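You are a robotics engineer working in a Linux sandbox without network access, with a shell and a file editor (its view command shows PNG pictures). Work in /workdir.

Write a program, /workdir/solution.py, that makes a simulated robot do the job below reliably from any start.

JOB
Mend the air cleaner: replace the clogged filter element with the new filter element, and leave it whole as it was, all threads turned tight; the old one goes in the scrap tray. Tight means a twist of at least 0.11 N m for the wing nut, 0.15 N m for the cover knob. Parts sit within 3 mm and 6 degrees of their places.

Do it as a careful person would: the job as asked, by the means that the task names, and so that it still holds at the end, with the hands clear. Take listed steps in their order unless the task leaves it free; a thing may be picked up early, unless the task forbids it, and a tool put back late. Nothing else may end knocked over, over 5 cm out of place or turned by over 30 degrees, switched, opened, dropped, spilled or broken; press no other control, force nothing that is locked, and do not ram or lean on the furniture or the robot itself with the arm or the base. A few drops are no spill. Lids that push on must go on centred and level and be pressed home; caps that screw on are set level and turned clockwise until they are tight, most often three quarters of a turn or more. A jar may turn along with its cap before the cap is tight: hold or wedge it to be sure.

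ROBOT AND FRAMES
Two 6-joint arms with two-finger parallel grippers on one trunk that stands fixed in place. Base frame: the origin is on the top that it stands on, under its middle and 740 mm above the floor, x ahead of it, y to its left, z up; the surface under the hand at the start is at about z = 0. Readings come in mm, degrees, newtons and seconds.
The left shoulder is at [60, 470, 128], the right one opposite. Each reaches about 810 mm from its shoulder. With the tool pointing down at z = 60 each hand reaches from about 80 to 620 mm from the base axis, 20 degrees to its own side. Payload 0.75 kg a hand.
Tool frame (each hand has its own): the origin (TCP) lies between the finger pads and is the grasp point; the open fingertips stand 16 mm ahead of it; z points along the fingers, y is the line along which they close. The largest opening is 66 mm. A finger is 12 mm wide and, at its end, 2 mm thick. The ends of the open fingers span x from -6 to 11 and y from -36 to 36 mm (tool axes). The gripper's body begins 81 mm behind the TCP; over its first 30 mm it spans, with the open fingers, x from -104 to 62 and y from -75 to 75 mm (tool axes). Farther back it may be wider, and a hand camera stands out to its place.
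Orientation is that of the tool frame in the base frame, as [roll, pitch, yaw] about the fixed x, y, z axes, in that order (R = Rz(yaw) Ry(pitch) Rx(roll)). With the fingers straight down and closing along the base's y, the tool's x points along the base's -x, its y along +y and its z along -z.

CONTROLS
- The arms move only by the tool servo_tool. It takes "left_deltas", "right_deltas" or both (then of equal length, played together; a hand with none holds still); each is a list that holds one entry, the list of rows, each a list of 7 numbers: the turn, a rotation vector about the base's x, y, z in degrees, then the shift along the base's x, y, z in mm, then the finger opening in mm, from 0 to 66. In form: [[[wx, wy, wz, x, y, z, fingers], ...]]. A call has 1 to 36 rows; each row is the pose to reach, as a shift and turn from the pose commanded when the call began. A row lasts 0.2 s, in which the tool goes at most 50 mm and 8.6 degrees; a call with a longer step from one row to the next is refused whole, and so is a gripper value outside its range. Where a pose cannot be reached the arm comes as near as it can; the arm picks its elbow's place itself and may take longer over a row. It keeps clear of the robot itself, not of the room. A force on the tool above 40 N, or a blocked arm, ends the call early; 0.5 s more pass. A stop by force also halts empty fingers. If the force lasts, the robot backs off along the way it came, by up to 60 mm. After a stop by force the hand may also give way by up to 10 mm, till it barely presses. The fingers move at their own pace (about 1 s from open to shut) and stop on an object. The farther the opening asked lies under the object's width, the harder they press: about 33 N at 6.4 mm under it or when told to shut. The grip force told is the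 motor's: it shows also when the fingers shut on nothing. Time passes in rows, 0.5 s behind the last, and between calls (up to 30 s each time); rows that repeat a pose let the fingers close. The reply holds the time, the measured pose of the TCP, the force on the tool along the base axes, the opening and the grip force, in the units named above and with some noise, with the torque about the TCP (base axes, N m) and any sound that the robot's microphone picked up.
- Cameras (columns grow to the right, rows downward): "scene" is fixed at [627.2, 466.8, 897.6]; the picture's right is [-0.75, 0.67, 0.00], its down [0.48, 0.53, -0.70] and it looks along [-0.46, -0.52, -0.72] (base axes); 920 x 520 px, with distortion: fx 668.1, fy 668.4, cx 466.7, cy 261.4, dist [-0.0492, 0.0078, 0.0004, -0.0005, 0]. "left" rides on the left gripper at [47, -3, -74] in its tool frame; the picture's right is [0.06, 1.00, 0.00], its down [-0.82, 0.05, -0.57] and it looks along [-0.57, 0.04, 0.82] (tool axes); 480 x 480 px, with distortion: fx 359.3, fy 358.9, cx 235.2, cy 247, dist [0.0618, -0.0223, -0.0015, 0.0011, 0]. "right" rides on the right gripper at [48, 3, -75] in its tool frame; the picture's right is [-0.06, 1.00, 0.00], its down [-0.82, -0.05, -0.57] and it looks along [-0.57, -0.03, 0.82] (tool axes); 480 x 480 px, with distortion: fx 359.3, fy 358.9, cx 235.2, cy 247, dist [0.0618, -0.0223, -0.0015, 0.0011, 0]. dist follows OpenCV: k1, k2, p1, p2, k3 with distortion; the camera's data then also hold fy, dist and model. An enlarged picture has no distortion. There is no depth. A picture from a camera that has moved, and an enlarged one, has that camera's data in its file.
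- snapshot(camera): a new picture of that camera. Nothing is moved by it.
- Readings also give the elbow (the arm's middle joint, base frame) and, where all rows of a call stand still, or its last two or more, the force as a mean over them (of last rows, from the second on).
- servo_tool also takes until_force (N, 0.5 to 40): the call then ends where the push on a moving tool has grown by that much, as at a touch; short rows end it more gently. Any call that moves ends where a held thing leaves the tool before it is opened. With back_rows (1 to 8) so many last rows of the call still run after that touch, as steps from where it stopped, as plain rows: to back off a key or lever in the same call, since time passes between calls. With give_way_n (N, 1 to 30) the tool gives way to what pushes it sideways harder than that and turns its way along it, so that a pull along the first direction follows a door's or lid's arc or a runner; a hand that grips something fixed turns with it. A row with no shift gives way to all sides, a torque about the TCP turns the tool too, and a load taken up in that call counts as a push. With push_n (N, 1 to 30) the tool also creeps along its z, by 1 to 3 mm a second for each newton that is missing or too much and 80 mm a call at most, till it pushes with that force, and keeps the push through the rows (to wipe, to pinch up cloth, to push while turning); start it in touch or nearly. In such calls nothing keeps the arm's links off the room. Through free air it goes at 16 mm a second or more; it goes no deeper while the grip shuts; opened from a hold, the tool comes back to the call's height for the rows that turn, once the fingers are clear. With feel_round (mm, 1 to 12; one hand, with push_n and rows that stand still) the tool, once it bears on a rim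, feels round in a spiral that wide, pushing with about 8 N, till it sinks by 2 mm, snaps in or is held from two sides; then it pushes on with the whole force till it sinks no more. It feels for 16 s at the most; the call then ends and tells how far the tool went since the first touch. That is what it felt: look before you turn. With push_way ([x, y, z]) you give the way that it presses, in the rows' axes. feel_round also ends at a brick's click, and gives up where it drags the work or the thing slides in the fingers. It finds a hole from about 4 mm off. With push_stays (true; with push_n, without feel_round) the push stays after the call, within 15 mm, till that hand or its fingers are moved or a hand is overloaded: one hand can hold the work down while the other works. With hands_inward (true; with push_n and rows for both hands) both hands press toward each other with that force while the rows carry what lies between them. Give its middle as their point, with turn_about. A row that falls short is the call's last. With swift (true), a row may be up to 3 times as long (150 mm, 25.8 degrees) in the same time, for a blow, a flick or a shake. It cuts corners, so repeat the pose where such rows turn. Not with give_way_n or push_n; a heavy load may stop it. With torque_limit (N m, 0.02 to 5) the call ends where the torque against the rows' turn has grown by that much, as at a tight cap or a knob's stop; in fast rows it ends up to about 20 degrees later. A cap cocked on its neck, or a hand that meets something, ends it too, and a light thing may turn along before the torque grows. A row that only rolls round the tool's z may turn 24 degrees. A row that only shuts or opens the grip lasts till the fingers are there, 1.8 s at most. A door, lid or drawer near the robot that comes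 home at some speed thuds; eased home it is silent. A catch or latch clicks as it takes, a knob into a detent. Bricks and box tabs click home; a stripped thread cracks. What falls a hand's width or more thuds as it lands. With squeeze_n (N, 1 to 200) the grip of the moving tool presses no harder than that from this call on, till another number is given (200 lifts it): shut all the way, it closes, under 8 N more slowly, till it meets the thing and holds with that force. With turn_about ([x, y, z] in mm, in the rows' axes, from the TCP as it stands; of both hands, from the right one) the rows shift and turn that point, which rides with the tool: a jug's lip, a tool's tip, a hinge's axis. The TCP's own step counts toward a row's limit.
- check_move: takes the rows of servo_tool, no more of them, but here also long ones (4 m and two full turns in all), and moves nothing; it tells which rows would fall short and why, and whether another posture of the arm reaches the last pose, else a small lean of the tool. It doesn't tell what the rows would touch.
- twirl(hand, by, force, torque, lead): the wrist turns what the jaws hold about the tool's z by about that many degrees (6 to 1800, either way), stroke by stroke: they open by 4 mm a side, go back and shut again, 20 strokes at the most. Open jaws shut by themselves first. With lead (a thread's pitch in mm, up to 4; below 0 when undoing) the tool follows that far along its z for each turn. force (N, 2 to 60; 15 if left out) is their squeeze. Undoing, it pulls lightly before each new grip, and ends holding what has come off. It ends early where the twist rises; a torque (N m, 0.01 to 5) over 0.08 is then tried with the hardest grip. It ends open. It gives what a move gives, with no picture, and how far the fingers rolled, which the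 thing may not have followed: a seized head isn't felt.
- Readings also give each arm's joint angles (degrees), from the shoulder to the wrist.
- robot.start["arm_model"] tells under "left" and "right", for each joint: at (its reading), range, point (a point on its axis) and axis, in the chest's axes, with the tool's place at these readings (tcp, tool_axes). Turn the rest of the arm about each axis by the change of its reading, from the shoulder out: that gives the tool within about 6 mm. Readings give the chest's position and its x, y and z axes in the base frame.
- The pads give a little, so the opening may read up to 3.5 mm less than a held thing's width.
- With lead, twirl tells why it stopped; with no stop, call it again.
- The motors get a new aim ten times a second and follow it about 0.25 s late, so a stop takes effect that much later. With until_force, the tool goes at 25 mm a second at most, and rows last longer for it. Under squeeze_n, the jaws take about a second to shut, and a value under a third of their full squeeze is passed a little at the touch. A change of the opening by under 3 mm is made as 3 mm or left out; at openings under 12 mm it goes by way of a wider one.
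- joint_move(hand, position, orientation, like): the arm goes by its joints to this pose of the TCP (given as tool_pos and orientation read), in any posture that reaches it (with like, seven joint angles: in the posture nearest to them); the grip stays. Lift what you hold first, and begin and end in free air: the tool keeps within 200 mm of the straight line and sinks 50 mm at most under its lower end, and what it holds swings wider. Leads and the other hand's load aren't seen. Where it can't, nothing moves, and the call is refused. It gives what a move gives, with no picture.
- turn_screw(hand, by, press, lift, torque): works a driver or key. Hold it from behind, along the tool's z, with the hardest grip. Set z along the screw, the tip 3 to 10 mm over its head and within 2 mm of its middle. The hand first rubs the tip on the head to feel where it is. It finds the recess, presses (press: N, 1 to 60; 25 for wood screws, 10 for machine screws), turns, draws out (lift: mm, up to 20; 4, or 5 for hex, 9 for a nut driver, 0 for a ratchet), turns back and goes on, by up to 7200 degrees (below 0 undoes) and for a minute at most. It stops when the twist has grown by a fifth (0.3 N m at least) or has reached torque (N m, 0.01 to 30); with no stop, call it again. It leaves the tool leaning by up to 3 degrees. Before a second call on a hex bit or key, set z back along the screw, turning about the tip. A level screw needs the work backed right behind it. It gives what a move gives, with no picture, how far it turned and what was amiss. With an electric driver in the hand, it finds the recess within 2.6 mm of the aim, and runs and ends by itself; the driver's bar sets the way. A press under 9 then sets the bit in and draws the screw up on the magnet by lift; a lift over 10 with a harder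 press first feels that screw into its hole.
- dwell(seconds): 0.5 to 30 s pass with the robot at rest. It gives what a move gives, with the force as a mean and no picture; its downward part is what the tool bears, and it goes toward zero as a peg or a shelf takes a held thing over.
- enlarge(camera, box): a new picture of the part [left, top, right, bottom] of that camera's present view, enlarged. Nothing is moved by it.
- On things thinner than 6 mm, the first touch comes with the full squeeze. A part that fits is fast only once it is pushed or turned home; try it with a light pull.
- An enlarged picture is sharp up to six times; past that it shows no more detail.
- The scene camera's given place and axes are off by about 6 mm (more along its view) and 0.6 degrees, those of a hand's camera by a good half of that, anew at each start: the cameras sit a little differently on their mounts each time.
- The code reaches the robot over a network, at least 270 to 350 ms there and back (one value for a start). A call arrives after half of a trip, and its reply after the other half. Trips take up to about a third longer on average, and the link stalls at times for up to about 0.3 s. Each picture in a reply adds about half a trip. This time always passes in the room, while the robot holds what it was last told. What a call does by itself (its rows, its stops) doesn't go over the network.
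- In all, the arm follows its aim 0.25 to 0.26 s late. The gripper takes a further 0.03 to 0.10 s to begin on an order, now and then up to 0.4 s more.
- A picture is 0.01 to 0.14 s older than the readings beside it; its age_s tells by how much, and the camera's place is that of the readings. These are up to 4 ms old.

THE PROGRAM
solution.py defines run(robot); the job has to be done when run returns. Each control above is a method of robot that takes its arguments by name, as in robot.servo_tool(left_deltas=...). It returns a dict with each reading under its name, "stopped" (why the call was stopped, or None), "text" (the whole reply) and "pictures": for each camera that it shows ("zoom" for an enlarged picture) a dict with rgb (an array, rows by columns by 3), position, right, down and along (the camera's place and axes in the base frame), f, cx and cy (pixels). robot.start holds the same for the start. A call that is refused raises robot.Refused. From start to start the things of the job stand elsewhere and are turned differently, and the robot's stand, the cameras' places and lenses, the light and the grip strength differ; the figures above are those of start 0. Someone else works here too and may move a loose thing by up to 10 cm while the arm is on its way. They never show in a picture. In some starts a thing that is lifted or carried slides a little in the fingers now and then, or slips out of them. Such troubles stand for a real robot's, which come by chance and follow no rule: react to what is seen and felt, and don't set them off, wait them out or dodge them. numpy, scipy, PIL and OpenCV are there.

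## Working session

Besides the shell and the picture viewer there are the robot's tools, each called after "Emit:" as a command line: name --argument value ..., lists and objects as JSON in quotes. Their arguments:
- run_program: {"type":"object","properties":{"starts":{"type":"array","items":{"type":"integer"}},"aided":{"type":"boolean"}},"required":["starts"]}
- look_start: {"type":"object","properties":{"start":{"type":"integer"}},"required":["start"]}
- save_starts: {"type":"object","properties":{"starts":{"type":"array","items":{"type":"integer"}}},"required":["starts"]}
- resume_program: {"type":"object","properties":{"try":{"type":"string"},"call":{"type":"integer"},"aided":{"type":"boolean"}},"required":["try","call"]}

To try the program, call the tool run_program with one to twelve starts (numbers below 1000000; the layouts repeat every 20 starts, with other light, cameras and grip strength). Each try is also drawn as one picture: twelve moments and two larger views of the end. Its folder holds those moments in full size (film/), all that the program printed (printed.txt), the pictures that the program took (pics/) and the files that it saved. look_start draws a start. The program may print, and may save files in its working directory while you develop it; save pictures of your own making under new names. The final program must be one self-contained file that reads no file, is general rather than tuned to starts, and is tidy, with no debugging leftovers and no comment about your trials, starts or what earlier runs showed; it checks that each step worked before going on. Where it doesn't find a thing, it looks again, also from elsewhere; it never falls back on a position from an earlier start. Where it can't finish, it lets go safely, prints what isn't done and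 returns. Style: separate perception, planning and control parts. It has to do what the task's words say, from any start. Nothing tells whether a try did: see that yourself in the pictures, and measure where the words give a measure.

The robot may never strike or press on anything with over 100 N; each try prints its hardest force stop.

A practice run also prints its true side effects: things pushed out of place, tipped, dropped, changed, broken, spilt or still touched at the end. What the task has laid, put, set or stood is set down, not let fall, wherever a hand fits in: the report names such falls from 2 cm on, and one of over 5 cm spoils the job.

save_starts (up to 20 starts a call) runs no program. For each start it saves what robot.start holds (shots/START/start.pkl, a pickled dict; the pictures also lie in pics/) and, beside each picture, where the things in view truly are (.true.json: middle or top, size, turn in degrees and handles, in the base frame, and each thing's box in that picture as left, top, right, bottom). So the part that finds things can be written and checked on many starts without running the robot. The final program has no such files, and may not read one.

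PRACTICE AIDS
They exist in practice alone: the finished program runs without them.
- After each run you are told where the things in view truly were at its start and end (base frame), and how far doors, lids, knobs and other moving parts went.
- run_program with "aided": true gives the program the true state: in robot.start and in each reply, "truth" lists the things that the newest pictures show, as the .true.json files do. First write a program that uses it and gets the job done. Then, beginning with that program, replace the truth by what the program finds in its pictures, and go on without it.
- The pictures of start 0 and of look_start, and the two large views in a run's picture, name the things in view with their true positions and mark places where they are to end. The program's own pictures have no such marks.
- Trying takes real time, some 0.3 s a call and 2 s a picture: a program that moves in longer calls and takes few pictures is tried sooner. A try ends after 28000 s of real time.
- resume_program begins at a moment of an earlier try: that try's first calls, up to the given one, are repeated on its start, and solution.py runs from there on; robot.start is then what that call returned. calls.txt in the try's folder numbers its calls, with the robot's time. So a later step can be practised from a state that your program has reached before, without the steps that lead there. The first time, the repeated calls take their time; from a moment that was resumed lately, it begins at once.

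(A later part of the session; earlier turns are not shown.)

```bash
cd /workdir; cat src/d_plan.py src/e_chain.py
```

```text
# ======================================================================
# Planning: free room on the bench
# ======================================================================

CELL = 5
CORNER = np.array([-300, -750])
SPOTS = np.array([[x, y, 0.0] for x in range(40, 500, 10) for y in range(-400, 401, 10)])


def hand_boxes(opening):
    """The room that a hand needs: least x, greatest x, half width (hand's axes) and height of the underside."""
    return [(-10, 10, opening / 2 + 8, -17), (-17, 15, opening / 2 + 18, 5), (-28, 24, opening / 2 + 34, 30),
            (20, 85, 32, 55), (-108, 60, 78, 76)]


def spiral(count):
    """The sideways offset of each further try at a hole."""
    return 0.8 * np.sqrt(count) * along(137.5 * count)


def bench_opening(part):
    return min(66.0, part.width + 24)


class Bench:
    """The poses of the things on the bench, and a map of where bare wood has been seen."""

    def __init__(self):
        self.cells = np.moveaxis(np.mgrid[:200, :300], 0, -1) * CELL + CORNER
        self.bare = np.zeros(self.cells.shape[:2], bool)
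        self.covered, self.blocked = np.zeros_like(self.bare), np.zeros_like(self.bare)
        self.places = {}

    def _cells_under(self, view, mask):
        """The cells that the marked pixels of a view show, without specks."""
        points = np.c_[self.cells.reshape(-1, 2), np.zeros(self.bare.size)]
        pixels = view.pixels(points).astype(np.float32).reshape(self.cells.shape)
        marked = cv2.remap(mask.astype(np.float32), pixels, None, cv2.INTER_LINEAR) > 0.5
        steep = np.linalg.norm(self.cells - view.camera[:2, 3], axis=2) < 1.8 * view.camera[2, 3]
        return cv2.morphologyEx((marked & steep).astype(np.uint8), cv2.MORPH_OPEN, np.ones((3, 3))) > 0

    def _footprint(self, points):
        mask = np.zeros(self.bare.shape, np.uint8)
        cv2.fillConvexPoly(mask, cv2.convexHull(np.round((points[:, :2] - CORNER)[:, ::-1] / CELL).astype(np.int32)), 1)
        return mask

    def _pieces(self, without=()):
        return [piece for thing, where in self.places.items() if thing not in without
                for piece in placed(thing.shape, where)]

    def add_view(self, view):
        self.bare |= self._cells_under(view, view.likeness("wood")) & ~self.blocked

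    def block(self, cells):
        self.blocked |= cells
        self.bare &= ~cells

    def surprises(self, view, position):
        """The cells around a position that were bare but now show something that is not on the map."""
        unknown = (view.likeness("wood") < 0.5) & ~view.hidden & (view.paint(self._pieces([RESERVED]), 10) < 0)
        return self._cells_under(view, unknown) & self.bare & (np.linalg.norm(self.cells - position[:2], axis=2) < 120)

    def put(self, thing, where):
        """Note where a thing has been seen, if it has. The bench counts as bare under it and right around it."""
        if where is not None:
            self.places[thing] = where
            self.covered |= cv2.dilate(self._footprint(carried(where, corners_of(thing.shape))), np.ones((9, 9))) > 0

    def obstacles(self, *without):
        """Points (x, y, height) of the things. Where no bare wood has been seen, a steep bank is taken to rise."""
        bare = cv2.morphologyEx((self.bare | self.covered).astype(np.uint8), cv2.MORPH_CLOSE, np.ones((7, 7)))
        heights = np.where(bare, 0.0, 90 + 2 * CELL * cv2.distanceTransform(1 - bare, cv2.DIST_L2, 3))
        for piece in self._pieces(without):
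            heights = np.maximum(heights, self._footprint(piece.points) * piece.points[:, 2].max())
        return np.c_[self.cells[heights > 0], heights[heights > 0]]


def clearance(obstacles, hand, boxes):
    """The least sideways distance from the boxes of a hand to the points that lie higher than their undersides."""
    x, y, z = carried(inverse(hand), obstacles[np.abs(obstacles[:, :2] - hand[:2, 3]).max(axis=1) < 180]).T
    return min(np.min(np.maximum.reduce([low - x, x - high, np.abs(y) - half])[-z > underside], initial=60.0)
               for low, high, half, underside in boxes)


def footing(part, where):
    """What a grip has to follow of a part's pose: not the yaw of a round part, nor a tilt that shows poorly."""
    if part.bulky and tilt_of(where) > 4:
        return where
    return upright(where[:3, 3], yaw_of(where) if part.period >= 180 else 0)


def plan_grip(obstacles, arm, part, where, wanted, leans):
    """The hand's pose for a part: as clear as can be, near the wanted heading, and leaning only where it has to."""
    near = obstacles[(np.abs(obstacles[:, :2] - where[:2, 3]).max(axis=1) < 200) & (obstacles[:, 2] > where[2, 3] + 3)]
    layers = np.vstack([np.minimum(near[near[:, 2] > z], [np.inf, np.inf, z + 15]) for z in range(0, 220, 15)])
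    spins = (0, 180) if part.period >= 180 else wanted + np.arange(-180, 180, 15)
    slides = (0, 18, -18) if part in (TOPPLED_OLD, TOPPLED_NEW) else [0]
    choices = []
    for spin, lean, slide in product(spins, leans, slides):
        tips = footing(part, where) @ downward([slide, 0, part.hold - FINGERTIPS + abs(lean) / 15], spin)
        hand = tips @ pose(axes=turn([0, lean, 0])) @ pose([0, 0, -FINGERTIPS])
        free = min(15.0, clearance(layers, hand, hand_boxes(bench_opening(part))))
        merit = free + 4 * min(0, free - 2) - abs(wrapped(heading_of(hand) - wanted)) / 30 - 14 * (lean != 0)
        choices.append((merit - abs(slide) / 2, hand))
    hands = [hand for _, hand in sorted(choices, key=lambda choice: -choice[0]) if abs(arm.twist(hand)) < 160]
    return next((hand for hand in hands if can_come_to(arm, part, hand)), hands[0])


def backed_off(hand, part, distance):
    """The pose from which the hand comes to a grip: along the sides of a bulky part, else from straight above."""
    return hand @ pose([0, 0, -distance]) if part.bulky else nudged(hand, [0, 0, distance])


def can_come_to(arm, part, hand):
    return arm.at_ease(hand) and arm.at_ease(backed_off(hand, part, 60))


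def plan_release(arm, where, heading):
    """The hand's pose for setting the held part down. A small part rights itself, so the hand stays upright for it."""
    hand = arm.pose_for(where, heading)
    return hand if arm.part.bulky else downward(hand[:3, 3], heading_of(hand))


def can_take(arm, part, position, margin=0):
    top = position + [0, 0, part.hold + 66]
    return arm.reach_left(top) > margin and norm((top - arm.shoulder)[:2]) > 130 + 10 * margin


def spots_from(near):
    return SPOTS[np.argsort(np.linalg.norm(SPOTS - near, axis=1))]


def plan_place(obstacles, arms, part, heading, near):
    """A roomy place for a part, close to a point, where each of the arms can take it."""
    length, width, _ = np.ptp(corners_of(part.shape), axis=0)
    room = 60 if part.height > 60 else 35
    outline = [(-length / 2, length / 2, width / 2, -np.inf)]
    best, best_score = None, -np.inf
    for position in spots_from(near):
        distance = norm(position - near)
        if -distance < best_score:
            break
        if not all(can_take(arm, part, position, 8) for arm in arms):
            continue
        hands = [downward(position + [0, 0, part.hold], arm.facing(position, heading)) for arm in arms]
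        free = min(clearance(obstacles, hand, hand_boxes(bench_opening(part))) for hand in hands)
        apart = clearance(obstacles, hands[0], outline)
        score = 20 * min(0, free - 15) + 8 * min(0, apart - room) - distance
        if free > 0 and apart > 8 and score > best_score:
            best, best_score = upright(position, heading), score
    if best is None:
        raise Trouble(f"there is no room for the {part.name}")
    return best


def tumbling_hand(arm, part, edge):
    """The pose of a hand that leans an element over an edge, toward its -y and well past the element's balance."""
    spin = arm.facing(edge[:3, 3], yaw_of(edge)) - yaw_of(edge)
    return edge @ pose(axes=turn([58, 0, 0])) @ downward([0, part.width / 2, part.hold], spin)


def plan_tumble(obstacles, arm, part, near):
    """A line on the bench over which an element can be leant, with room for the hand beside it."""
    boxes = [(-130, -35, 50, -np.inf), (-35, 10, 30, 6), (-15, 85, 105, 19), (85, 160, 70, 70)]
    spots = [position for position in spots_from(near) if can_take(arm, part, position, 8)]
    for room, skews, spacing in ((15, (0, 30, -30), 3), (3, (0, 30, -30), 1), (3, (60, -60), 1)):
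        for position, skew, side in product(spots[::spacing], skews, (0, 180)):
            edge = upright(position, arm.bearing(position) + skew + side)
            if clearance(obstacles, edge @ downward([0, -100, 0], 90), boxes) > room:
                if can_come_to(arm, part, tumbling_hand(arm, part, edge)):
                    return edge
    raise Trouble(f"there is no room to turn the {part.name} over")


# ======================================================================
# Control: one arm
# ======================================================================

JOINTS = [0, 1, 3, 4, 5, 6]  # those of the readings that move
SWING, SHOULDER, ELBOW, WRIST = 0, 1, 2, [3, 4, 5]
PADS = pose([3.0, 0, 0])  # the middle of the pads in the tool's axes; "hand" poses are those of this point


class Chain:
    """Kinematics of one arm."""

    def __init__(self, start, side):
        model = start["arm_model"][side]
        chest = pose(start["chest position"], axes_of(start["chest axes"]))
        self.zero = np.array(model["at"])[JOINTS]
        self.low, self.high = np.array(model["range"])[JOINTS].T
        self.points = carried(chest, np.array(model["point"])[JOINTS])
        self.axes = np.array(model["axis"])[JOINTS] @ chest[:3, :3].T
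        self.axes /= np.linalg.norm(self.axes, axis=1, keepdims=True)
        self.hand = chest @ pose(model["tcp"], axes_of(model["tool_axes"])) @ PADS
        self.span = norm(self.points[2] - self.points[1]) + norm(self.points[4] - self.points[2])
        self.hand_length = norm(self.hand[:3, 3] - self.points[4])

    def forward(self, angles):
        """The hand's pose, and its step for one degree of each joint."""
        link, axes, points = np.eye(4), [], []
        for axis, point, angle in zip(self.axes, self.points, angles - self.zero):
            axes.append(link[:3, :3] @ axis)
            points.append(carried(link, point))
            spin = turn(axis * angle)
            link = link @ pose(point - spin @ point, spin)
        hand = link @ self.hand
        shifts = np.radians(np.cross(axes, hand[:3, 3] - np.array(points)))
        return hand, np.vstack([shifts.T, np.array(axes).T])

    def solve(self, hand, guess):
        """Joint angles near the guess for a hand pose."""
        angles = np.array(guess, float)
        for _ in range(30):
            reached, slopes = self.forward(angles)
            step = np.linalg.lstsq(slopes, gap(reached, hand), rcond=1e-6)[0]
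            angles += step * min(1.0, 20 / (np.abs(step).max() + 1e-9))
            if np.abs(step).max() < 1e-3:
                break
        return angles
```

```bash
cd /workdir; cat src/f_arm.py
```

```text
class Arm:
    """Moves one hand in true coordinates, against the errors of its readings and the friction of its joints."""

    def __init__(self, robot, side):
        self.robot, self.side = robot, side
        self.chain = Chain(robot.start, side)
        self._note(robot.start)
        self.ways = np.zeros(6)
        self.drag = {1: [6.0], -1: [4.0]}
        self.command, self.adrift = self.read, True  # adrift: the robot's commanded pose is only roughly known
        self.opening = min(self.width, 66.0)
        self.errors = np.zeros(13)
        self.mount = None
        self.gains = None
        self.part, self.held = None, None
        self.nose = 0.0  # how far ahead of the hand lies the point that is steered

    def _note(self, reply):
        def reading(name):
            return np.array(reply[f"{self.side}_{name}"], float)

        axes = Rotation.from_euler("xyz", reading("orientation"), degrees=True).as_matrix()
        self.read = pose(reading("tool_pos"), axes) @ PADS
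        self.posture = reading("joint angles")
        self.angles = self.chain.solve(self.read, self.posture[JOINTS])
        self.width = float(reading("width"))
        self.force = reading("contact_force")
        self.torque = reading("torque")
        self.stopped = reply["stopped"]
        self.fell_short = "out of reach" in reply["text"]

    def true_pose(self, angles, errors=None):
        """The hand's true pose at joint angles as they are read."""
        errors = self.errors if errors is None else errors
        hand = nudged(self.chain.forward(angles + errors[:6])[0], errors[6:9])
        return hand @ pose([*errors[9:11], 0], turn([*errors[11:13], 0]))

    @property
    def hand(self):
        return self.true_pose(self.angles)

    @property
    def shoulder(self):
        return self.chain.points[1] + self.errors[6:9]

    def bearing(self, position):
        """The direction from the shoulder to a position."""
        x, y, _ = position - self.shoulder
        return np.degrees(np.arctan2(y, x))

    def facing(self, position, yaw):
        """Of the two headings along a yaw, the one that leads away from the shoulder."""
        bearing = self.bearing(position)
        return bearing + wrapped(yaw - bearing, 180)

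    def twist(self, hand):
        return wrapped(heading_of(hand) - self.bearing(hand[:3, 3]))

    def reach_left(self, position):
        """How much farther the arm could stretch with the fingers straight down at a position."""
        return self.chain.span - norm(position + [0, 0, self.chain.hand_length] - self.shoulder)

    def at_ease(self, hand):
        """Tells whether the arm reaches a pose with all its joints well off their stops and the wrist bent."""
        angles = self._angles_for(hand, self.angles)
        slack = np.minimum(angles - self.chain.low, self.chain.high - angles)
        return slack.min() > 5 and abs(angles[WRIST[1]]) > 10 and norm(gap(self.true_pose(angles), hand)) < 1

    def within_reach(self, hand):
        """The pose, drawn toward the shoulder as far as needed."""
        inward = -3 * along(self.bearing(hand[:3, 3]))
        for _ in range(100):
            if self.reach_left(hand[:3, 3]) < 8:
                hand = nudged(hand, inward)
        return hand

    def fit_errors(self, sightings):
        """Explain sightings (joint angles, true pose) by offsets of the joints, the base and the hand."""
        spread = np.r_[[3] * 6, 25, 25, 3, 1, 1, 0.3, 0.3]

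        def misses(errors):
            gaps = [gap(self.true_pose(angles, errors), true) for angles, true in sightings]
            return np.r_[np.ravel(gaps / np.repeat([0.3, 0.12], 3)), errors / spread]

        self.errors = least_squares(misses, self.errors, loss="soft_l1", f_scale=2, x_scale=spread).x

    def _angles_for(self, hand, guess):
        """Joint angles, as they will read, for a true pose."""
        plain = hand @ inverse(pose([*self.errors[9:11], 0], turn([*self.errors[11:13], 0])))
        return self.chain.solve(nudged(plain, -self.errors[6:9]), guess + self.errors[:6]) - self.errors[:6]

    def _aim(self, angles):
        return self.chain.forward(angles)[0]

    def _lag(self):
        return self.chain.solve(self.command, self.angles) - self.angles

    def _lead(self, angles, ways):
        """How far the aim of each joint has to lead it to turn it one way (1), the other (-1) or not at all (0)."""
        lever = norm((self._aim(angles)[:3, 3] - self.chain.points[1])[:2])
        sag = np.array([0.03, -lever / 405, -0.35, 0, -0.1, 0.03])
        friction = np.array([0.15, lever / 590, 0.36, 0.12, 0.16, 0.15])
        return sag + ways * friction

    def play(self, commands, **options):
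        """Run through commanded poses. Tells whether the rows ran to their end."""
        start = self.command @ inverse(PADS)
        rows, last = [], start
        for command in commands:
            step = gap(last, command @ inverse(PADS))
            count = int(max(norm(step[:3]) / 48, norm(step[3:]) / (25 if options.get("swift") else 8.4))) + 1
            rows += [nudged(last, step * (k + 1) / count) for k in range(count)]
            last = rows[-1]
        rows, later = rows[:36], [row @ PADS for row in rows[36:]]
        deltas = [[*np.roll(gap(start, row), 3).tolist(), float(self.opening)] for row in rows]
        self._note(self.robot.servo_tool(**{f"{self.side}_deltas": [deltas]}, **options))
        self.command = rows[-1] @ PADS
        if self.stopped or self.fell_short:
            band = self._lead(self.angles, -1), self._lead(self.angles, 1)
            lag = np.clip(0 if self.stopped else self._lag(), *band)
            self.command, self.adrift = self._aim(self.angles + lag), True
        if self.part and (self.width < 1.5 or "left the tool" in (self.stopped or "")):
            part, self.part, self.nose = self.part, None, 0.0
            raise Trouble(f"the {part.name} left the fingers")
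        return not self.stopped and (not later or self.play(later, **options))

    def anchor(self):
        """In free air, tell the robot the commanded pose outright if the two have come apart."""
        if self.adrift:
            tool = self.command @ inverse(PADS)
            angles = Rotation.from_matrix(tool[:3, :3]).as_euler("xyz", degrees=True)
            try:
                self._note(self.robot.joint_move(hand=self.side, position=tool[:3, 3].tolist(),
                                                 orientation=angles.tolist(), like=self.posture.tolist()))
            except self.robot.Refused:
                return
            self.adrift = bool(self.stopped)

    def _follow(self, hands, **options):
        """Go through true poses, leading each joint by its friction."""
        commands, angles = [], self.angles
        for hand in hands:
            earlier, angles = angles, self._angles_for(hand, angles)
            self.ways = np.clip((angles - earlier) / 0.06, -1, 1)
            commands.append(self._aim(angles + self._lead(angles, self.ways)))
        return self.play(commands, **options)

    def travel(self, *hands, opening=None, pace=7):
        """Go through free air by way of these poses, never rolling the wrist through its end stop."""
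        self.opening = self.opening if opening is None else opening
        path = [self.hand]
        for end in hands:
            start = path[-1]
            leans = [inverse(downward(p[:3, 3], heading_of(p))) @ p for p in (start, end)]
            lean = gap(*leans)[3:]
            swing = self.twist(end) - self.twist(start) + wrapped(self.bearing(end[:3, 3]) - self.bearing(start[:3, 3]))
            count = int(max(norm(end[:3, 3] - start[:3, 3]) / 30, (abs(swing) + norm(lean)) / pace)) + 1
            path += [downward(start[:3, 3] * (1 - share) + end[:3, 3] * share, heading_of(start) + swing * share)
                     @ nudged(leans[0], np.r_[0, 0, 0, lean * share]) for share in np.arange(1, count + 1) / count]
        if not self._follow(path[1:], swift=pace > 8):
            raise Trouble(f"the {self.side} hand was stopped on its way")

    def _slopes(self):
        hand, slopes = self.chain.forward(self.angles + self.errors[:6])
        slopes[:3] += np.radians(np.cross(slopes[3:].T, self.nose * hand[:3, 2])).T
        return slopes

    def _gap_to(self, target):
        nose = pose([0, 0, self.nose])
        return gap(self.hand @ nose, target @ nose)

    def _turns(self, shift, joints):
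        """Turns of only these joints for a short step, true in place and as near as can be in direction."""
        weights, turns = np.repeat([1, 0.2], 3), np.zeros(6)
        turns[joints] = np.linalg.lstsq(self._slopes()[:, joints] * weights[:, None], shift * weights, rcond=None)[0]
        return turns

    def _step(self, turns, ways=None):
        """Turn the joints a little. One that has stuck so far keeps part of the lead that it had."""
        if np.abs(turns).max() > 20:
            raise Trouble(f"the {self.side} hand is far off its way")
        self.ways = np.sign(turns) * (np.abs(turns) > 0.04) if ways is None else ways
        edge = self._lead(self.angles, self.ways)
        beyond = self._lag() - edge
        return self.play([self._aim(self.angles + turns + edge + 0.6 * beyond * (self.ways * beyond >= 0))])

    def _note_drag(self, way):
        """After a rise (way 1) or descent (-1) through free air, note the force that the joints' friction shows as."""
        if np.all((self.ways * self._slopes()[2] * way)[[SHOULDER, ELBOW]] > 0):
            self.drag[way] = self.drag[way][-6:] + [-way * self.force[2]]

    def hover(self, target, height):
        """Come down the last 21 mm to a height over the target, with the hand set true, ready to glide."""
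        for above in (14, 7, 0):
            shift = self._gap_to(nudged(target, [0, 0, height + above]))
            shift[2] = min(shift[2], -3)
            turns = self._turns(shift, [SWING, SHOULDER, ELBOW, *WRIST])
            if self._step(turns if abs(turns[SWING]) > 0.15 else self._turns(shift, [SHOULDER, ELBOW, *WRIST])):
                self._note_drag(-1)

    def go_straight(self, target):
        """Go slowly along a straight line. Tells whether nothing stopped the hand."""
        step = gap(self.hand, target)
        count = int(norm(step[:3]) / 12) + 1
        return self._follow([nudged(self.hand, step * (k + 1) / count) for k in range(count)])

    def rise(self, height):
        """Go straight up through free air."""
        if self.go_straight(nudged(self.hand, [0, 0, height])):
            self._note_drag(1)

    def _steering(self, target):
        """The step to a pose. A hand that has come to lean is held by something and is not steered sideways."""
        error = self._gap_to(target)
        error[:2] *= ramp(norm(error[3:5]), 3.5, 2.5)
        return error

    def glide(self, target, longest=7.0, force=5.0):
        """Rise or sink to a pose in steps that each make up for the sideways error of the last.

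        Shoulder and elbow never turn back, so that their friction shows as a steady force.
        Returns how far short of the target's height the hand was held up by a force beyond that, or 0.
        """
        way, earlier = int(np.sign(target[2, 3] - self.hand[2, 3])), []
        for _ in range(60):
            error = self._steering(target)
            left = error[2] * way
            if left < 0.7:
                return 0.0
            pushed = earlier and -way * self.force[2] > np.median(self.drag[way]) + force
            if pushed or (len(earlier) > 3 and earlier[-4] - left < 0.5):
                break
            earlier.append(left)
            shift = np.r_[np.clip(error[:2], -3, 3), way * left / np.ceil(left / longest), 0.4 * error[3:5], error[5]]
            onward = way * np.sign(self._slopes()[2])
            turns = self._turns(shift, [SHOULDER, ELBOW, *WRIST])
            turns = self._turns(shift, [j for j in (SHOULDER, ELBOW) if turns[j] * onward[j] > 0] + WRIST)
            ways = np.sign(turns) * (np.abs(turns) > 0.04)
            ways[[SHOULDER, ELBOW]] = onward[[SHOULDER, ELBOW]]
            if not self._step(turns, ways):
                break
        return max(0.0, (target[2, 3] - self.hand[2, 3]) * way)

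    def settle(self, target, depth):
        """Glide the last few mm to a pose, ending no more than depth under it, or to a touch."""
        for _ in range(3):
            if -depth < self.hand[2, 3] - target[2, 3] < 0.7:
                return
            if self.glide(target, longest=3, force=3) > 0:
                return self.relax()

    def trim(self, target, within=0.45):
        """Bring the hand right over or under a pose by the wrist alone, which has the least friction."""
        for _ in range(6):
            error = self._steering(target) * [1, 1, 0, 0, 0, 1]
            if norm(error[:2]) < within:
                return
            self._step(self._turns(error, WRIST))

    def shift(self, target):
        """Go a short way sideways to a pose, and get there closely."""
        for _ in range(2):
            if self._follow([target]):
                break
        self.trim(target)

    def relax(self):
        """Stop pushing on whatever the hand touches."""
        self.play([self._aim(self.angles + self._lead(self.angles, 0))])

    def grip(self, opening, squeeze=200):
        self.opening = opening
        self.play([self.command], squeeze_n=squeeze)

    def grasp(self, part, where):
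        """Shut the fingers on a part that lies at that pose."""
        self.grip(0, part.squeeze)
        if abs(self.width - part.width) > 3:
            raise Trouble(f"the fingers missed the {part.name}")
        held = inverse(self.hand) @ where
        yaw = yaw_of(where) - heading_of(self.hand)
        yaw = yaw - wrapped(yaw, 180) if part.bulky else yaw if part.period else 0
        lean = np.degrees(np.arctan2(-held[0, 2], -held[2, 2]))
        axes = turn([0, 180 + lean * (abs(lean) > 12), 0]) @ turn([0, 0, yaw])
        self.part, self.held = part, pose(held[:3, 3] * [1, 0, 1], axes)

    def pose_for(self, where, heading):
        """The hand's pose, near that heading, that brings the held part to a place."""
        spin = heading - heading_of(where @ inverse(self.held))
        spin -= wrapped(spin, 180) if self.part.bulky else 0
        return where @ upright([0, 0, 0], spin) @ inverse(self.held)

    @property
    def load(self):
        """The pose of the held part."""
        return self.hand @ self.held

    def release(self, opening):
        self.part, self.nose = None, 0.0
        self.relax()
        self.grip(opening)

    def roll(self, axis, angle, rise=0.0, press=0.0, pace=7.5, **options):
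        """Turn the hand about an upright axis, anticlockwise as seen from above, aiming press mm too low."""
        start, count = self.hand, int(abs(angle) / pace) + 1
        return self._follow([
            pose(axis + turn([0, 0, angle * share]) @ (start[:3, 3] - axis) + [0, 0, rise * share - press],
                 turn([0, 0, angle * share]) @ start[:3, :3])
            for share in np.arange(1, count + 1) / count], swift=pace > 8, **options)

    def wind(self, angle):
        """Turn the hand's aim clockwise a little further. Returns the torque against that."""
        self.play([self.command @ pose(axes=turn([0, 0, angle]))])
        return self.torque[2]

    def look(self):
        """A view from the hand's camera once the arm has settled, with the fingers masked."""
        self._note(self.robot.dwell(seconds=0.5))
        view = View(self.robot.snapshot(camera=self.side)["pictures"][self.side], self.gains)
        self.gains = view.gains
        if self.mount is None:
            self.mount = fit_mount(view, inverse(self.read) @ view.camera, self.width)
        view.camera = self.hand @ self.mount
        view.hide(placed(fingers(self.width) + finger_roots(self.width), self.hand))
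        return view
```

```bash
cd /workdir; sed -n 1,340p src/g_job.py
```

```text
# ======================================================================
# The job
# ======================================================================

CLEAR_HEIGHT = 140.0
NOT_HOME = 3.0  # a part that sits higher than this over its seat has not gone on


class Workplace:
    """Takes the two arms about the bench and keeps track of what lies where."""

    def __init__(self, robot):
        self.robot = robot
        self.arms = [Arm(robot, side) for side in ("left", "right")]
        self.bench = Bench()
        self.busy = None  # the arm that is out over the bench
        self.setbacks = 0  # in the present step; after each, a round part is taken from another side
        self.arm = self.cleaner = self.axis = self.heading = None

    # ---- Moving about ----

    def other(self, arm):
        return self.arms[arm is self.arms[0]]

    @staticmethod
    def station(arm, ahead, inward, swing):
        side = np.sign(arm.shoulder[1])
        return downward(arm.shoulder + [ahead, -side * inward, 170], -side * swing)

    def withdraw(self, arm):
        """Take a hand to its own side of the bench."""
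        self.fly(arm, self.station(arm, 160, 90, 45))
        self.busy = None

    def fly(self, arm, hand, opening=None):
        """Go to a pose by way of a height at which the hand and its load clear everything."""
        if self.busy is self.other(arm):
            self.withdraw(self.busy)
        self.busy, start = arm, arm.hand
        height = CLEAR_HEIGHT + (arm.part.hold if arm.part else 25)
        route = []
        if norm((hand - start)[:2, 3]) > 15 or abs(arm.twist(hand) - arm.twist(start)) > 15:
            route = [arm.within_reach(nudged(end, [0, 0, height - end[2, 3]]))
                     for end in (start, hand) if end[2, 3] < height - 2]
        arm.travel(*route, hand, opening=None if arm.part else opening)
        arm.anchor()

    def approach(self, arm, hand, height, opening=None):
        self.fly(arm, nudged(hand, [0, 0, height + 21]), opening)
        arm.hover(hand, height)

    # ---- Looking about ----

    def view_from(self, arm, hand):
        self.fly(arm, arm.within_reach(hand), 66)
        view = arm.look()
        if arm.part:
            view.hide(placed(arm.part.shape, arm.load), 20)
        return view

    def view_of(self, arm, where, swing=0):
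        """A view from above of a place on the bench."""
        heading = arm.bearing(where[:3, 3]) + swing
        return self.view_from(arm, downward(np.r_[where[:2, 3], 220] - 65 * along(heading), heading))

    def lookouts(self, arm):
        """Views of an arm's half of the bench."""
        for station in ((110, 80, 120), (130, 80, 85), (280, 90, 90), (250, 300, 90), (90, 270, 90)):
            yield self.view_from(arm, self.station(arm, *station))

    def first_views(self):
        yield View(self.robot.snapshot(camera="scene")["pictures"]["scene"])
        for arm in self.arms:
            yield from self.lookouts(arm)

    def views_around(self, arm, where):
        for swing in (0, 70, -70):
            yield self.view_of(arm, where, swing)

    def search_views(self, arm, near):
        yield from self.views_around(arm, near)
        for each in (arm, self.other(arm)):
            yield from self.lookouts(each)

    def survey(self):
        """Find the things, choose the arm that works on the cleaner and learn the errors of both arms."""
        for arm in self.arms:
            self.withdraw(arm)
        cleaner = spare = None
        for view in self.first_views():
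            cleaner = find(view, CLEANER, spread=LOOSELY) if cleaner is None else cleaner
            spare = find(view, NEW_ELEMENT, spread=LOOSELY) if spare is None else spare
            if cleaner is not None and spare is not None:
                break
        else:
            raise Trouble("the air cleaner or the new filter element is nowhere to be seen")
        self.axis = cleaner[:3, 3] * [1, 1, 0]
        self.cleaner = upright(self.axis, yaw_of(cleaner))
        self.arm = max(self.arms, key=lambda arm: min(arm.reach_left(self.axis), arm.reach_left(spare[:3, 3])))
        self.heading = self.arm.facing(self.axis, yaw_of(cleaner))
        self.bench.put(CLEANER, self.cleaner)
        self.bench.put(OPEN_CLEANER, self.cleaner)
        self.bench.put(NEW_ELEMENT, spare)
        for arm in (self.other(self.arm), self.arm):
            self.calibrate(arm)
            for view in self.lookouts(arm):
                self.bench.add_view(view)
                for thing in (NEW_ELEMENT, TRAY):
                    self.bench.put(thing, find(view, thing, self.bench.places.get(thing)))
        self.bench.places[POST] = pose(self.arm.errors[6:9])
        if TRAY not in self.bench.places and self.take_stock(self.other(self.arm), self.cleaner, [TRAY]):
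            raise Trouble("the scrap tray is nowhere to be seen")

    def calibrate(self, arm):
        """Look at the cleaner from several sides and fit the arm's errors to how it shows."""
        ahead, side = arm.facing(self.axis, self.heading), np.sign(arm.shoulder[1])
        posts = [(0, 110, 215), (25, 180, 185), (-25, 170, 185)]
        if arm is self.arm:
            posts += [(-45, 45, 190), (0, 20, 172), (70, 25, 185), (120, 40, 185), (155, 20, 172)]
        sightings = []
        for swing, back, z in posts:
            heading = ahead + side * swing
            view = self.view_from(arm, downward(self.axis - back * along(heading) + [0, 0, z], heading))
            radius = 15 if len(sightings) > 1 else 70
            seen = locate(view, CLEANER.shape, self.cleaner, radius, 0 if sightings else 30, LOOSELY)
            if convincing(seen):
                sightings.append((arm.angles, self.cleaner @ inverse(seen.pose) @ arm.hand))
                arm.fit_errors(sightings)
                view.camera = arm.hand @ arm.mount
                self.bench.add_view(view)
        if len(sightings) < 0.6 * len(posts):
            raise Trouble(f"the {arm.side} hand's camera does not make out the air cleaner")

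    def loose_things(self):
        return [thing for thing in (TRAY, *PARTS) if thing in self.bench.places]

    def take_stock(self, arm, near, things):
        """Look around a place, then over the whole bench, till these things are found. Returns those that are not."""
        for view in self.search_views(arm, near):
            found = {thing: find(view, thing, self.bench.places.get(thing, near)) for thing in things}
            for thing, where in found.items():
                self.bench.put(thing, where)
            self.bench.add_view(view)
            things = [thing for thing in things if found[thing] is None]
            if not things:
                break
        return things

    def checked(self, arm, plan):
        """Plan a place on the bench and look at it; plan anew if something has been moved there."""
        for _ in range(3):
            where = plan()
            view = self.view_of(arm, where)
            if not self.bench.surprises(view, where[:3, 3]).any():
                return where
            for thing in self.loose_things():
                last = self.bench.places[thing]
                seen = find(view, thing, last)
                if seen is not None and 5 < norm((seen - last)[:2, 3]) < 130:
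                    self.bench.put(thing, seen)
            self.bench.block(self.bench.surprises(view, where[:3, 3]))
        return plan()

    def see_on_bench(self, view, thing):
        """The pose of a thing, which is sought where it was last seen and else anywhere in the view."""
        last = self.bench.places[thing]
        seen = locate(view, thing.shape, last, 12, thing.period)
        as_expected = seen.contrast > 0.65 and seen.support > 0.4 and norm((seen.pose - last)[:3, 3]) < 3
        where = seen.pose if as_expected or convincing(seen) else find(view, thing, last)
        if where is None:
            raise Trouble(f"the {thing.name} is not where it was")
        self.bench.put(thing, where)
        return where

    def see_held(self, arm):
        """Measure how the held part lies in the fingers. Tells whether that is anything like it should."""
        part, view = arm.part, arm.look()
        if norm(arm.load[:2, 3] - self.axis[:2]) < 10:
            view.hide(self.stud_over(part, arm.load[2, 3]))
        for rocking in (3, 0.3):  # a slight lean shows too poorly to be believed
            seen = locate(view, part.shape, arm.load, 6, 0 if part.bulky else min(part.period, 72),
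                          (3, 1, 2, 0.3, rocking, 1 if part.bulky else 6))
            if norm(gap(arm.load, seen.pose)[3:5]) > (1.8 if part is NEW_ELEMENT else 4):
                break
        if convincing(seen):
            arm.held = inverse(arm.hand) @ seen.pose
        return convincing(seen)

    def stud_over(self, part, z):
        """What sticks out of a part that sits at that height."""
        return placed(stud(z + (8 if part is NUT else part.height)), self.cleaner)

    # ---- Picking up and putting down ----

    def grip_at(self, arm, part, where):
        heading = arm.facing(self.axis, self.heading) + (part.period < 180) * (0, 45, -45)[self.setbacks % 3]
        obstacles = self.bench.obstacles(part, RESERVED, CLEANER if COVER in self.bench.places else None)
        return plan_grip(obstacles, arm, part, where, heading, [0] if arm.part else [0, -22, 22])

    def pick(self, arm, part):
        """Take a part from where it lies."""
        for _ in range(5):
            aim = self.grip_at(arm, part, self.bench.places[part])
            grip = inverse(footing(part, self.bench.places[part])) @ aim
            self.approach(arm, backed_off(aim, part, 40), 0, bench_opening(part))
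            hand = footing(part, self.see_on_bench(arm.look(), part)) @ grip
            if norm(gap(aim, hand)[:3]) < 8 and abs(gap(aim, hand)[5]) < 10:
                break
        else:
            raise Trouble(f"the hand does not get over the {part.name}")
        if part.bulky and tilt_of(hand) > 12:
            arm.go_straight(backed_off(hand, part, 15))
            arm.shift(hand)
        elif arm.glide(backed_off(hand, part, 6), longest=9) > 0:
            raise Trouble(f"the fingers ran into something at the {part.name}")
        else:
            arm.settle(nudged(hand, [0, 0, -2 if part is WASHER else 0]), 6 if part in SCRAP else 3)
        where = self.see_on_bench(arm.look(), part)
        ahead, aside, below = (inverse(arm.hand) @ footing(part, where) @ grip)[:3, 3]
        if abs(ahead) > (10 if part in SCRAP else 4) or abs(aside) > 4 or below > 4:
            raise Trouble(f"the fingers are not around the {part.name}")
        arm.grasp(part, where)
        del self.bench.places[part]
        arm.rise(40)

    def set_down(self, arm, where):
        """Stand the held part at a place and let go of it."""
        part = arm.part
        heading = heading_of(self.grip_at(arm, part, where))
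        self.approach(arm, plan_release(arm, where, heading), 20)
        lies_well = self.see_held(arm)
        hand = plan_release(arm, where, heading)
        if lies_well and arm.glide(nudged(hand, [0, 0, 7])) > 7:
            raise Trouble(f"something is in the way of the {part.name}")
        arm.glide(nudged(hand, [0, 0, -8]), longest=3, force=3.5)
        self.bench.put(part, upright([*arm.load[:2, 3], where[2, 3]], yaw_of(arm.load)))
        arm.release(bench_opening(part))
        arm.rise(40)
        self.see_on_bench(arm.look(), part)

    def taker_of(self, part):
        """The arm that takes a part from the bench to where it is to end."""
        if part in SCRAP:
            return max(self.arms, key=lambda arm: arm.reach_left(self.bench.places[TRAY][:3, 3]))
        return self.arm

    def room_for(self, arm, part):
        """A place near the cleaner where an arm can put a part down for the arm that is to take it."""
        obstacles = self.bench.obstacles(RESERVED if part in SCRAP else None)
        if self.taker_of(part) is arm:
            return plan_place(obstacles, [arm], part, self.heading, self.axis - 60 * along(self.heading))
        return plan_place(obstacles, self.arms, part, self.heading, self.axis * [1, 0, 0])

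    def park(self, arm):
        plan = partial(self.room_for, arm, arm.part)
        self.set_down(arm, plan() if arm.part.bulky else self.checked(arm, plan))


class Job(Workplace):
    """The work on the cleaner's stud, and the order of the steps."""

    def __init__(self, robot):
        super().__init__(robot)
        self.raised = dict.fromkeys(PARTS, 0.0)  # how far above its seat a part sits while it is on the stud
        self.homes = {}  # where each part showed on the stud, seen from the hand that was about to take it
        self.dodge = np.zeros(2)  # how far the new element is aimed away from where it has caught on the sleeve
        self.to_do = ([("take off", self.remove, part) for part in (KNOB, COVER, NUT, WASHER, SEAL, OLD_ELEMENT)]
                      + [("fit", self.install, part) for part in (NEW_ELEMENT, SEAL, WASHER, NUT, COVER, KNOB)]
                      + [("scrap", self.scrap, OLD_ELEMENT)])

    # ---- Seeing parts on the stud ----

    def height_of(self, part):
        return part.seat + max(0.0, self.raised[part])

    def sight_on_stud(self, view, part, z):
        """The pose of a part that is taken to sit on the stud at that height, and how far off that it shows."""
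        seen = locate(view, part.shape, nudged(self.cleaner, [0, 0, z]), 4, 0 if part.bulky else part.period,
                      (1.5, 1.5, 1.5, 0.5, 0.5, 4))
        return seen.pose, norm(seen.pose[:3, 3] - self.axis - [0, 0, z]) if convincing(seen) else np.inf

    def see_on_stud(self, part):
        view = self.arm.look()
        view.hide(self.stud_over(part, self.height_of(part)))
        where, miss = self.sight_on_stud(view, part, self.height_of(part))
        if miss > 5:
            raise Trouble(f"the {part.name} is not in its place")
        return where

    def seek_on_stud(self, part):
        """Tells whether a part is on the stud at any height, and notes that height."""
        expected = self.height_of(part)
        for swing in (0, 40):
            heading = self.heading + swing * np.sign(self.arm.shoulder[1])
            z = max(STUD_TIP + 12, expected + part.hold + 35)
            view = self.view_from(self.arm, downward(self.axis + [0, 0, z], heading))
            view.hide(self.stud_over(part, expected))
            miss, z = self.sight_on_stud(view, part, expected)[1], expected
            if miss > 3:
                others = np.arange(part.seat, STUD_TIP - part.bore + 3, 6)
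                miss, z = min([(miss - 1, z)] + [(self.sight_on_stud(view, part, z)[1], z) for z in others])
            if miss < 4:
                self.raised[part] = z - part.seat
                return True
        return False

    def see_sleeve(self):
        for back, z in ((15, 125), (35, 145), (50, 170)):
            view = self.view_from(self.arm, downward(self.axis - back * along(self.heading) + [0, 0, z], self.heading))
            view.hide(placed(stud(OLD_ELEMENT.seat), self.cleaner))
            seen = locate(view, SLEEVE.shape, nudged(self.cleaner, [0, 0, OLD_ELEMENT.seat]), 16, 30,
                          (3, 3, 0.5, 0.3, 0.3, 5))
            if convincing(seen):
                return seen.pose
        raise Trouble("the foam sleeve is not in its place")

    def centre_sleeve(self):
        """Slide the loose sleeve to the middle if it is off. Returns the place for the element that goes into it."""
        arm, z = self.arm, SLEEVE_TOP + 5
        middle = np.mean([self.homes.get(part, self.cleaner)[:2, 3] for part in (WASHER, SEAL, OLD_ELEMENT)], axis=0)
        for allowed in (1.2, 1.2, 1.4, 1.6, 2.0, 2.5):
            sleeve = self.see_sleeve()
            offset, skew = sleeve[:2, 3] - middle, wrapped(yaw_of(sleeve) - self.heading, 180)
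            if norm(offset) < allowed and abs(skew) < 2.5:
                return upright([*(middle + 0.8 * offset + self.dodge), 0], yaw_of(sleeve))
            hand = downward([*sleeve[:2, 3], z], self.heading + skew)
            self.approach(arm, hand, 20, 66)
            if arm.glide(hand, longest=5) > 3:
                raise Trouble("the fingers ran into something at the foam sleeve")
            arm.trim(hand)
            arm.grip(53)
            arm.shift(downward([*middle, z], self.heading))
            arm.grip(66)
            arm.rise(40)
        raise Trouble("the foam sleeve does not stay in the middle")

    # ---- Off the stud and onto it ----
```

```bash
cd /workdir; sed -n 341,670p src/g_job.py; cat src/z_run.py
```

```text
    def over_stud(self, part, heading):
        return downward(self.axis + [0, 0, self.height_of(part) + part.hold], heading)

    def grasp_on_stud(self, part):
        """Take hold of a part that lies loose on the stud."""
        arm, hand = self.arm, self.over_stud(part, self.heading)
        self.approach(arm, hand, 28, part.opening)
        hand[:2, 3] = (hand[:2, 3] + self.see_on_stud(part)[:2, 3]) / 2
        arm.glide(nudged(hand, [0, 0, 7]))
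        if arm.glide(hand, longest=3.5) > 3:
            raise Trouble(f"the fingers ran into something at the {part.name}")
        arm.relax()
        where = self.see_on_stud(part)
        self.homes.setdefault(part, where)
        arm.grasp(part, upright([*where[:2, 3], self.height_of(part)], yaw_of(where)))

    def lift_off(self, arm):
        """Draw the held part up off the stud, if it is on it. Tells whether it is free."""
        if norm(arm.load[:2, 3] - self.axis[:2]) > 15 or arm.load[2, 3] > STUD_TIP + 6:
            return True
        top = nudged(arm.hand, [0, 0, STUD_TIP + 9 - arm.load[2, 3]])
        for count in range(7):
            aim = nudged(top, spiral(count))
            if count:
                arm.glide(nudged(aim, [0, 0, arm.hand[2, 3] - top[2, 3] - 4]), longest=2.5, force=3)
            if arm.glide(aim, longest=8, force=10) < 3:
                return True
        return False

    def slide_on(self, part, heading, home):
        """Lower the held part over the stud, feeling round in a spiral wherever it catches."""
        arm, level, count = self.arm, STUD_TIP - part.bore, 0
        self.raised[part] = THREAD_LENGTH if part in TIGHT else 0.0
        rest = self.height_of(part)
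        enough = rest + NOT_HOME * (2 if part is NUT else 1)
        arm.nose = part.hold if part is NEW_ELEMENT else 0.0

        def hand(z):
            return arm.pose_for(upright(np.r_[home[:2, 3], z] + spiral(count), yaw_of(home)), heading)

        for _ in range(24):
            error, reached = gap(arm.hand, hand(level)), np.inf
            if norm(error[:2]) < 4 and norm(error[3:]) < 2.2:
                arm.glide(hand(level + 4), longest=4.5)
                arm.trim(hand(level + 4))
                arm.glide(hand(rest - 5), longest=3.5, force=4)
                reached = arm.load[2, 3]
                if reached > enough:
                    level, count = reached, (count + 1) % 9 if reached > level - 4 else 0
                    arm.glide(hand(level + 7.5), longest=9, force=10)
            elif part is NEW_ELEMENT and level < SLEEVE_TOP + 5:
                self.dodge += np.clip(8 * arm.load[:2, 2], -0.7, 0.7)  # it swings toward the end that has caught
                raise Trouble(f"the {part.name} catches on the foam sleeve")
            else:
                level = STUD_TIP - part.bore
                self.lift_off(arm)
                self.approach(arm, hand(level), 13)
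            if not self.see_held(arm):
                raise Trouble(f"the {part.name} lies askew in the fingers")
            if max(reached, arm.load[2, 3] - NOT_HOME) <= enough:
                return
        raise Trouble(f"the {part.name} does not go on")

    # ---- Threads ----

    def sweep(self):
        """The least and greatest heading of a screwing stroke. They keep the wrist off its stops and the post."""
        bearing = self.arm.bearing(self.axis)
        middle = bearing - np.clip(bearing, -65, 65)
        return middle - 90, middle + 90

    def sweep_heading(self):
        return self.arm.bearing(self.axis) + self.arm.twist(self.arm.hand)

    def grasp_to_turn(self, part, way):
        """Take a fresh hold of the knob or the nut, to turn it anticlockwise (way 1) or clockwise (-1)."""
        arm, start = self.arm, self.sweep()[way < 0]
        hand = self.over_stud(part, start)
        if norm((hand - arm.hand)[:3, 3]) > 15 or arm.opening != part.opening:
            self.approach(arm, hand, 14, part.opening)
        else:
            arm.travel(nudged(hand, [0, 0, 12]), pace=20)
        where = upright(self.axis + [0, 0, self.height_of(part)], start)
        if part is NUT:
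            wings = yaw_of(self.see_on_stud(NUT))
            heading = start + way * np.clip((way * (wings - start) + 35) % 180 - 35, -10, 120)
            hand, where = self.over_stud(part, heading), upright(where[:3, 3], wings)
            if abs(heading - start) > 8:
                arm.travel(nudged(hand, [0, 0, 16]), pace=20)
            arm.grip(23)
        if arm.glide(hand, longest=4) > 3.5:
            raise Trouble(f"the fingers ran into something at the {part.name}")
        if arm.hand[2, 3] < hand[2, 3] - 2.5:
            arm.glide(hand, longest=4)
        arm.grasp(part, where)

    def follows_pull(self):
        return self.arm.glide(nudged(self.arm.hand, [0, 0, 5]), longest=2, force=5) == 0

    def unscrew(self, part):
        """Turn a part until it comes free, and keep hold of it."""
        arm = self.arm
        for _ in range(24):
            self.grasp_to_turn(part, 1)
            angle = self.sweep()[1] - self.sweep_heading()
            if not arm.roll(self.axis, angle, PITCH * angle / 360, pace=15):
                raise Trouble(f"the hand was stopped while it turned the {part.name}")
            self.raised[part] = min(self.raised[part] + PITCH * angle / 360, THREAD_LENGTH)
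            if self.raised[part] > 4.4 and self.follows_pull():
                return
            arm.release(part.opening)
            if part not in self.homes and self.raised[part] > 2.5:
                self.homes[part] = self.see_on_stud(part)
        raise Trouble(f"the {part.name} does not come off")

    def screw_tight(self, part):
        """Turn a part down its thread stroke by stroke, until the twist shows that it is tight."""
        arm, (end, _) = self.arm, self.sweep()
        while self.raised[part] > -3 * PITCH:
            fresh = arm.part is not None
            if not fresh:
                self.grasp_to_turn(part, -1)
            start = self.sweep_heading()
            pace = 5 if self.raised[part] < 1.7 else 7.5 if fresh else 15
            angle = end - start
            ran = arm.roll(self.axis, angle, PITCH * angle / 360, 3 if fresh else 0, pace, torque_limit=0.12)
            tight = not ran and self.wind_up(part, end - 10)
            if fresh and part is KNOB and self.follows_pull():
                raise Trouble("the cover knob has not caught its thread")
            self.raised[part] -= PITCH * max(start - self.sweep_heading(), 30) / 360
            arm.release(part.opening)
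            if tight:
                return
        raise Trouble(f"the {part.name} does not get tight")

    def wind_up(self, part, end):
        """Turn on in small steps. Tells whether the twist came far over what counts as tight, or stayed well over."""
        firm_steps = 0
        for _ in range(50):
            if self.sweep_heading() < end:
                break
            excess = self.arm.wind(4) - TIGHT[part]
            firm_steps += excess > 0.1
            if excess > 0.19 or firm_steps == 8:
                return True
        return False

    # ---- The steps ----

    def move_to_room(self, part):
        """Take a part that lies awkwardly with whichever hand can, and stand it in a roomy place."""
        for arm in (self.arm, self.other(self.arm)):
            if can_come_to(arm, part, self.grip_at(arm, part, self.bench.places[part])):
                self.pick(arm, part)
                return self.free_hand(arm)
        raise Trouble(f"neither hand can take the {part.name} where it lies")

    def fetch(self, arm, part):
        """Take a part from the bench. If the arm cannot take it from straight above, it is first moved."""
        where = self.checked(arm, lambda: self.bench.places[part])
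        if not can_take(arm, part, where[:3, 3]) or tilt_of(self.grip_at(arm, part, where)) > 12:
            self.move_to_room(part)
        self.pick(arm, part)

    def remove(self, part):
        """Take a part off the cleaner and stand it on the bench."""
        if part in self.bench.places:
            return
        if part.bulky:
            self.checked(self.arm, partial(self.room_for, self.arm, part))
        if part in TIGHT:
            self.unscrew(part)
        else:
            self.grasp_on_stud(part)
        if not self.lift_off(self.arm):
            raise Trouble(f"the {part.name} sticks on the stud")
        self.park(self.arm)

    def install(self, part):
        """Put a part on the cleaner, tighten it if it has a thread, and see that it is home."""
        arm = self.arm
        if self.raised[part] > NOT_HOME:
            self.remove(part)
        if part in self.bench.places:
            home = self.centre_sleeve() if part is NEW_ELEMENT else self.homes.get(part, self.cleaner)
            self.fetch(arm, part)
            self.slide_on(part, self.sweep()[1] if part in TIGHT else self.heading, home)
        if part in TIGHT:
            self.screw_tight(part)
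        elif arm.part:
            arm.release(part.opening)
        arm.rise(25)
        if not self.seek_on_stud(part) or self.raised[part] > NOT_HOME:
            raise Trouble(f"the {part.name} has not gone home")

    def in_tray(self, part):
        """Look for the tray. Tells whether a part has been set down inside it."""
        arm = self.taker_of(part)
        if self.take_stock(arm, self.bench.places[TRAY], [TRAY]):
            raise Trouble("the scrap tray is nowhere to be seen")
        return np.all(np.abs((inverse(self.bench.places[TRAY]) @ self.bench.places[part])[:2, 3]) < 40)

    def scrap(self, part):
        """Stand a part in the tray, and see that it is in there."""
        for _ in range(3):
            if self.in_tray(part):
                return
            arm = self.taker_of(part)
            self.fetch(arm, part)
            self.set_down(arm, nudged(self.bench.places[TRAY], [0, 0, TRAY_FLOOR]))
        raise Trouble(f"the {part.name} does not get into the tray")

    # ---- Mishaps ----

    def free_hand(self, arm):
        """Put down whatever a hand holds, or leave it on the stud if it is fast there."""
        if arm.part and self.lift_off(arm):
            self.park(arm)
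        elif arm.opening == 0:
            arm.release(min(66.0, arm.width + 16))

    @staticmethod
    def let_go(arm):
        """Lower what a hand still holds till it rests on something, and open the fingers."""
        if arm.part:
            arm.glide(nudged(arm.hand, [0, 0, -arm.hand[2, 3]]), longest=5)
            arm.release(66)

    def seek(self, arm, part, near):
        """Find all that lies about, and with it a part that may have fallen. Returns its present form and its pose."""
        forms = [form for form in PARTS if form.name == part.name]
        for form in forms:
            self.bench.places.pop(form, None)
        self.take_stock(arm, near, list({*forms, *self.loose_things()}))
        found = [(form, self.bench.places.pop(form)) for form in forms if form in self.bench.places]
        for form, near in found[:1]:
            if lies_flat(near) and norm((near - self.cleaner)[:2, 3]) > 120:  # else it may lie on the plate
                return form, near
        for spot in (self.cleaner, near):
            views = list(self.views_around(self.arm, spot))
            for form in forms:
                where = find_fallen(views, form, spot)
                if where is not None:
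                    return nearest_form(form, where)
        raise Trouble(f"the {part.name} is nowhere to be seen")

    def tumble(self, form, edge):
        """Set the new element down leaning, so that it sinks onto its next face. Returns it in that form."""
        arm, hand = self.arm, tumbling_hand(self.arm, form, edge)
        above = downward(hand[:3, 3] + [0, 0, 75], heading_of(hand))
        self.fetch(arm, form)
        self.fly(arm, above)
        self.approach(arm, hand, 12)
        arm.glide(nudged(hand, [0, 0, -5]), longest=3, force=3.5)
        arm.release(58)
        arm.travel(backed_off(arm.hand, form, 50), above)
        form = NEW_ELEMENT if form is TOPPLED_NEW else TOPPLED_NEW
        self.bench.put(form, edge @ pose([0, -form.width / 2, 0]))
        return form

    def stand_up(self, form):
        """Turn the new element over, always the same way, till its top is up."""
        arm, edge = self.arm, None
        for _ in range(4):
            where = self.bench.places[form]
            if form is NEW_ELEMENT:
                across = wrapped(yaw_of(where) + 90 - arm.bearing(where[:3, 3]), 180)
                view = self.view_of(arm, where, across)
                if shows_closed_end(view, self.see_on_bench(view, form)):
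                    return
            if edge is None:
                edge = plan_tumble(self.bench.obstacles(form, RESERVED), arm, form, where[:3, 3])
            form = self.tumble(form, edge)
        raise Trouble(f"the {form.name} does not come to stand")

    def recover(self, part):
        """Free the hands, find out where the part is now, and move it to the bench if it lies awry."""
        arm = self.busy or self.arm
        near = self.bench.places.get(part, arm.hand)
        for each in (arm, self.other(arm)):
            self.free_hand(each)
        if part not in self.bench.places and self.seek_on_stud(part):
            if not part.bulky or self.raised[part] <= NOT_HOME:
                return
        form, where = self.seek(arm, part, near)
        if form in SCRAP:
            self.to_do = [(verb, step, form if each is part else each) for verb, step, each in self.to_do]
        if norm((where - self.cleaner)[:2, 3]) < 2.5 and tilt_of(where) < 4:  # it is on the stud after all
            self.raised[form] = where[2, 3] - form.seat
            return
        self.bench.put(form, where)
        if not lies_flat(where):
            self.move_to_room(form)
        if part is NEW_ELEMENT:
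            self.stand_up(form)

    def do_next_step(self, tries=8):
        """Do the first step on the list. After a setback, take stock and begin it anew."""
        for self.setbacks in range(tries):
            try:
                if self.setbacks:
                    self.recover(self.to_do[0][2])
                _, step, part = self.to_do[0]
                step(part)
                del self.to_do[0]
                return
            except (Trouble, self.robot.Refused):
                if self.setbacks == tries - 1:
                    raise

    def mend(self):
        self.survey()
        self.bench.places[RESERVED] = self.room_for(self.arm, OLD_ELEMENT)
        while self.to_do:
            self.do_next_step()

    def leave(self):
        """Let go safely and take both hands away."""
        for arm in sorted(self.arms, key=lambda arm: arm is not self.busy):
            for action in (self.free_hand, self.let_go, self.withdraw):
                try:
                    action(arm)
                except (Trouble, self.robot.Refused) as trouble:
                    print(f"While clearing the {arm.side} hand: {trouble}.")


def run(robot):
    job = Job(robot)
    try:
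        job.mend()
    except Exception as trouble:  # whatever it is, the hands have to let go safely
        print(f"Stopped: {trouble}.")
        print("Not done: " + "; ".join(f"{verb} the {part.name}" for verb, _, part in job.to_do) + ".")
    job.leave()
```

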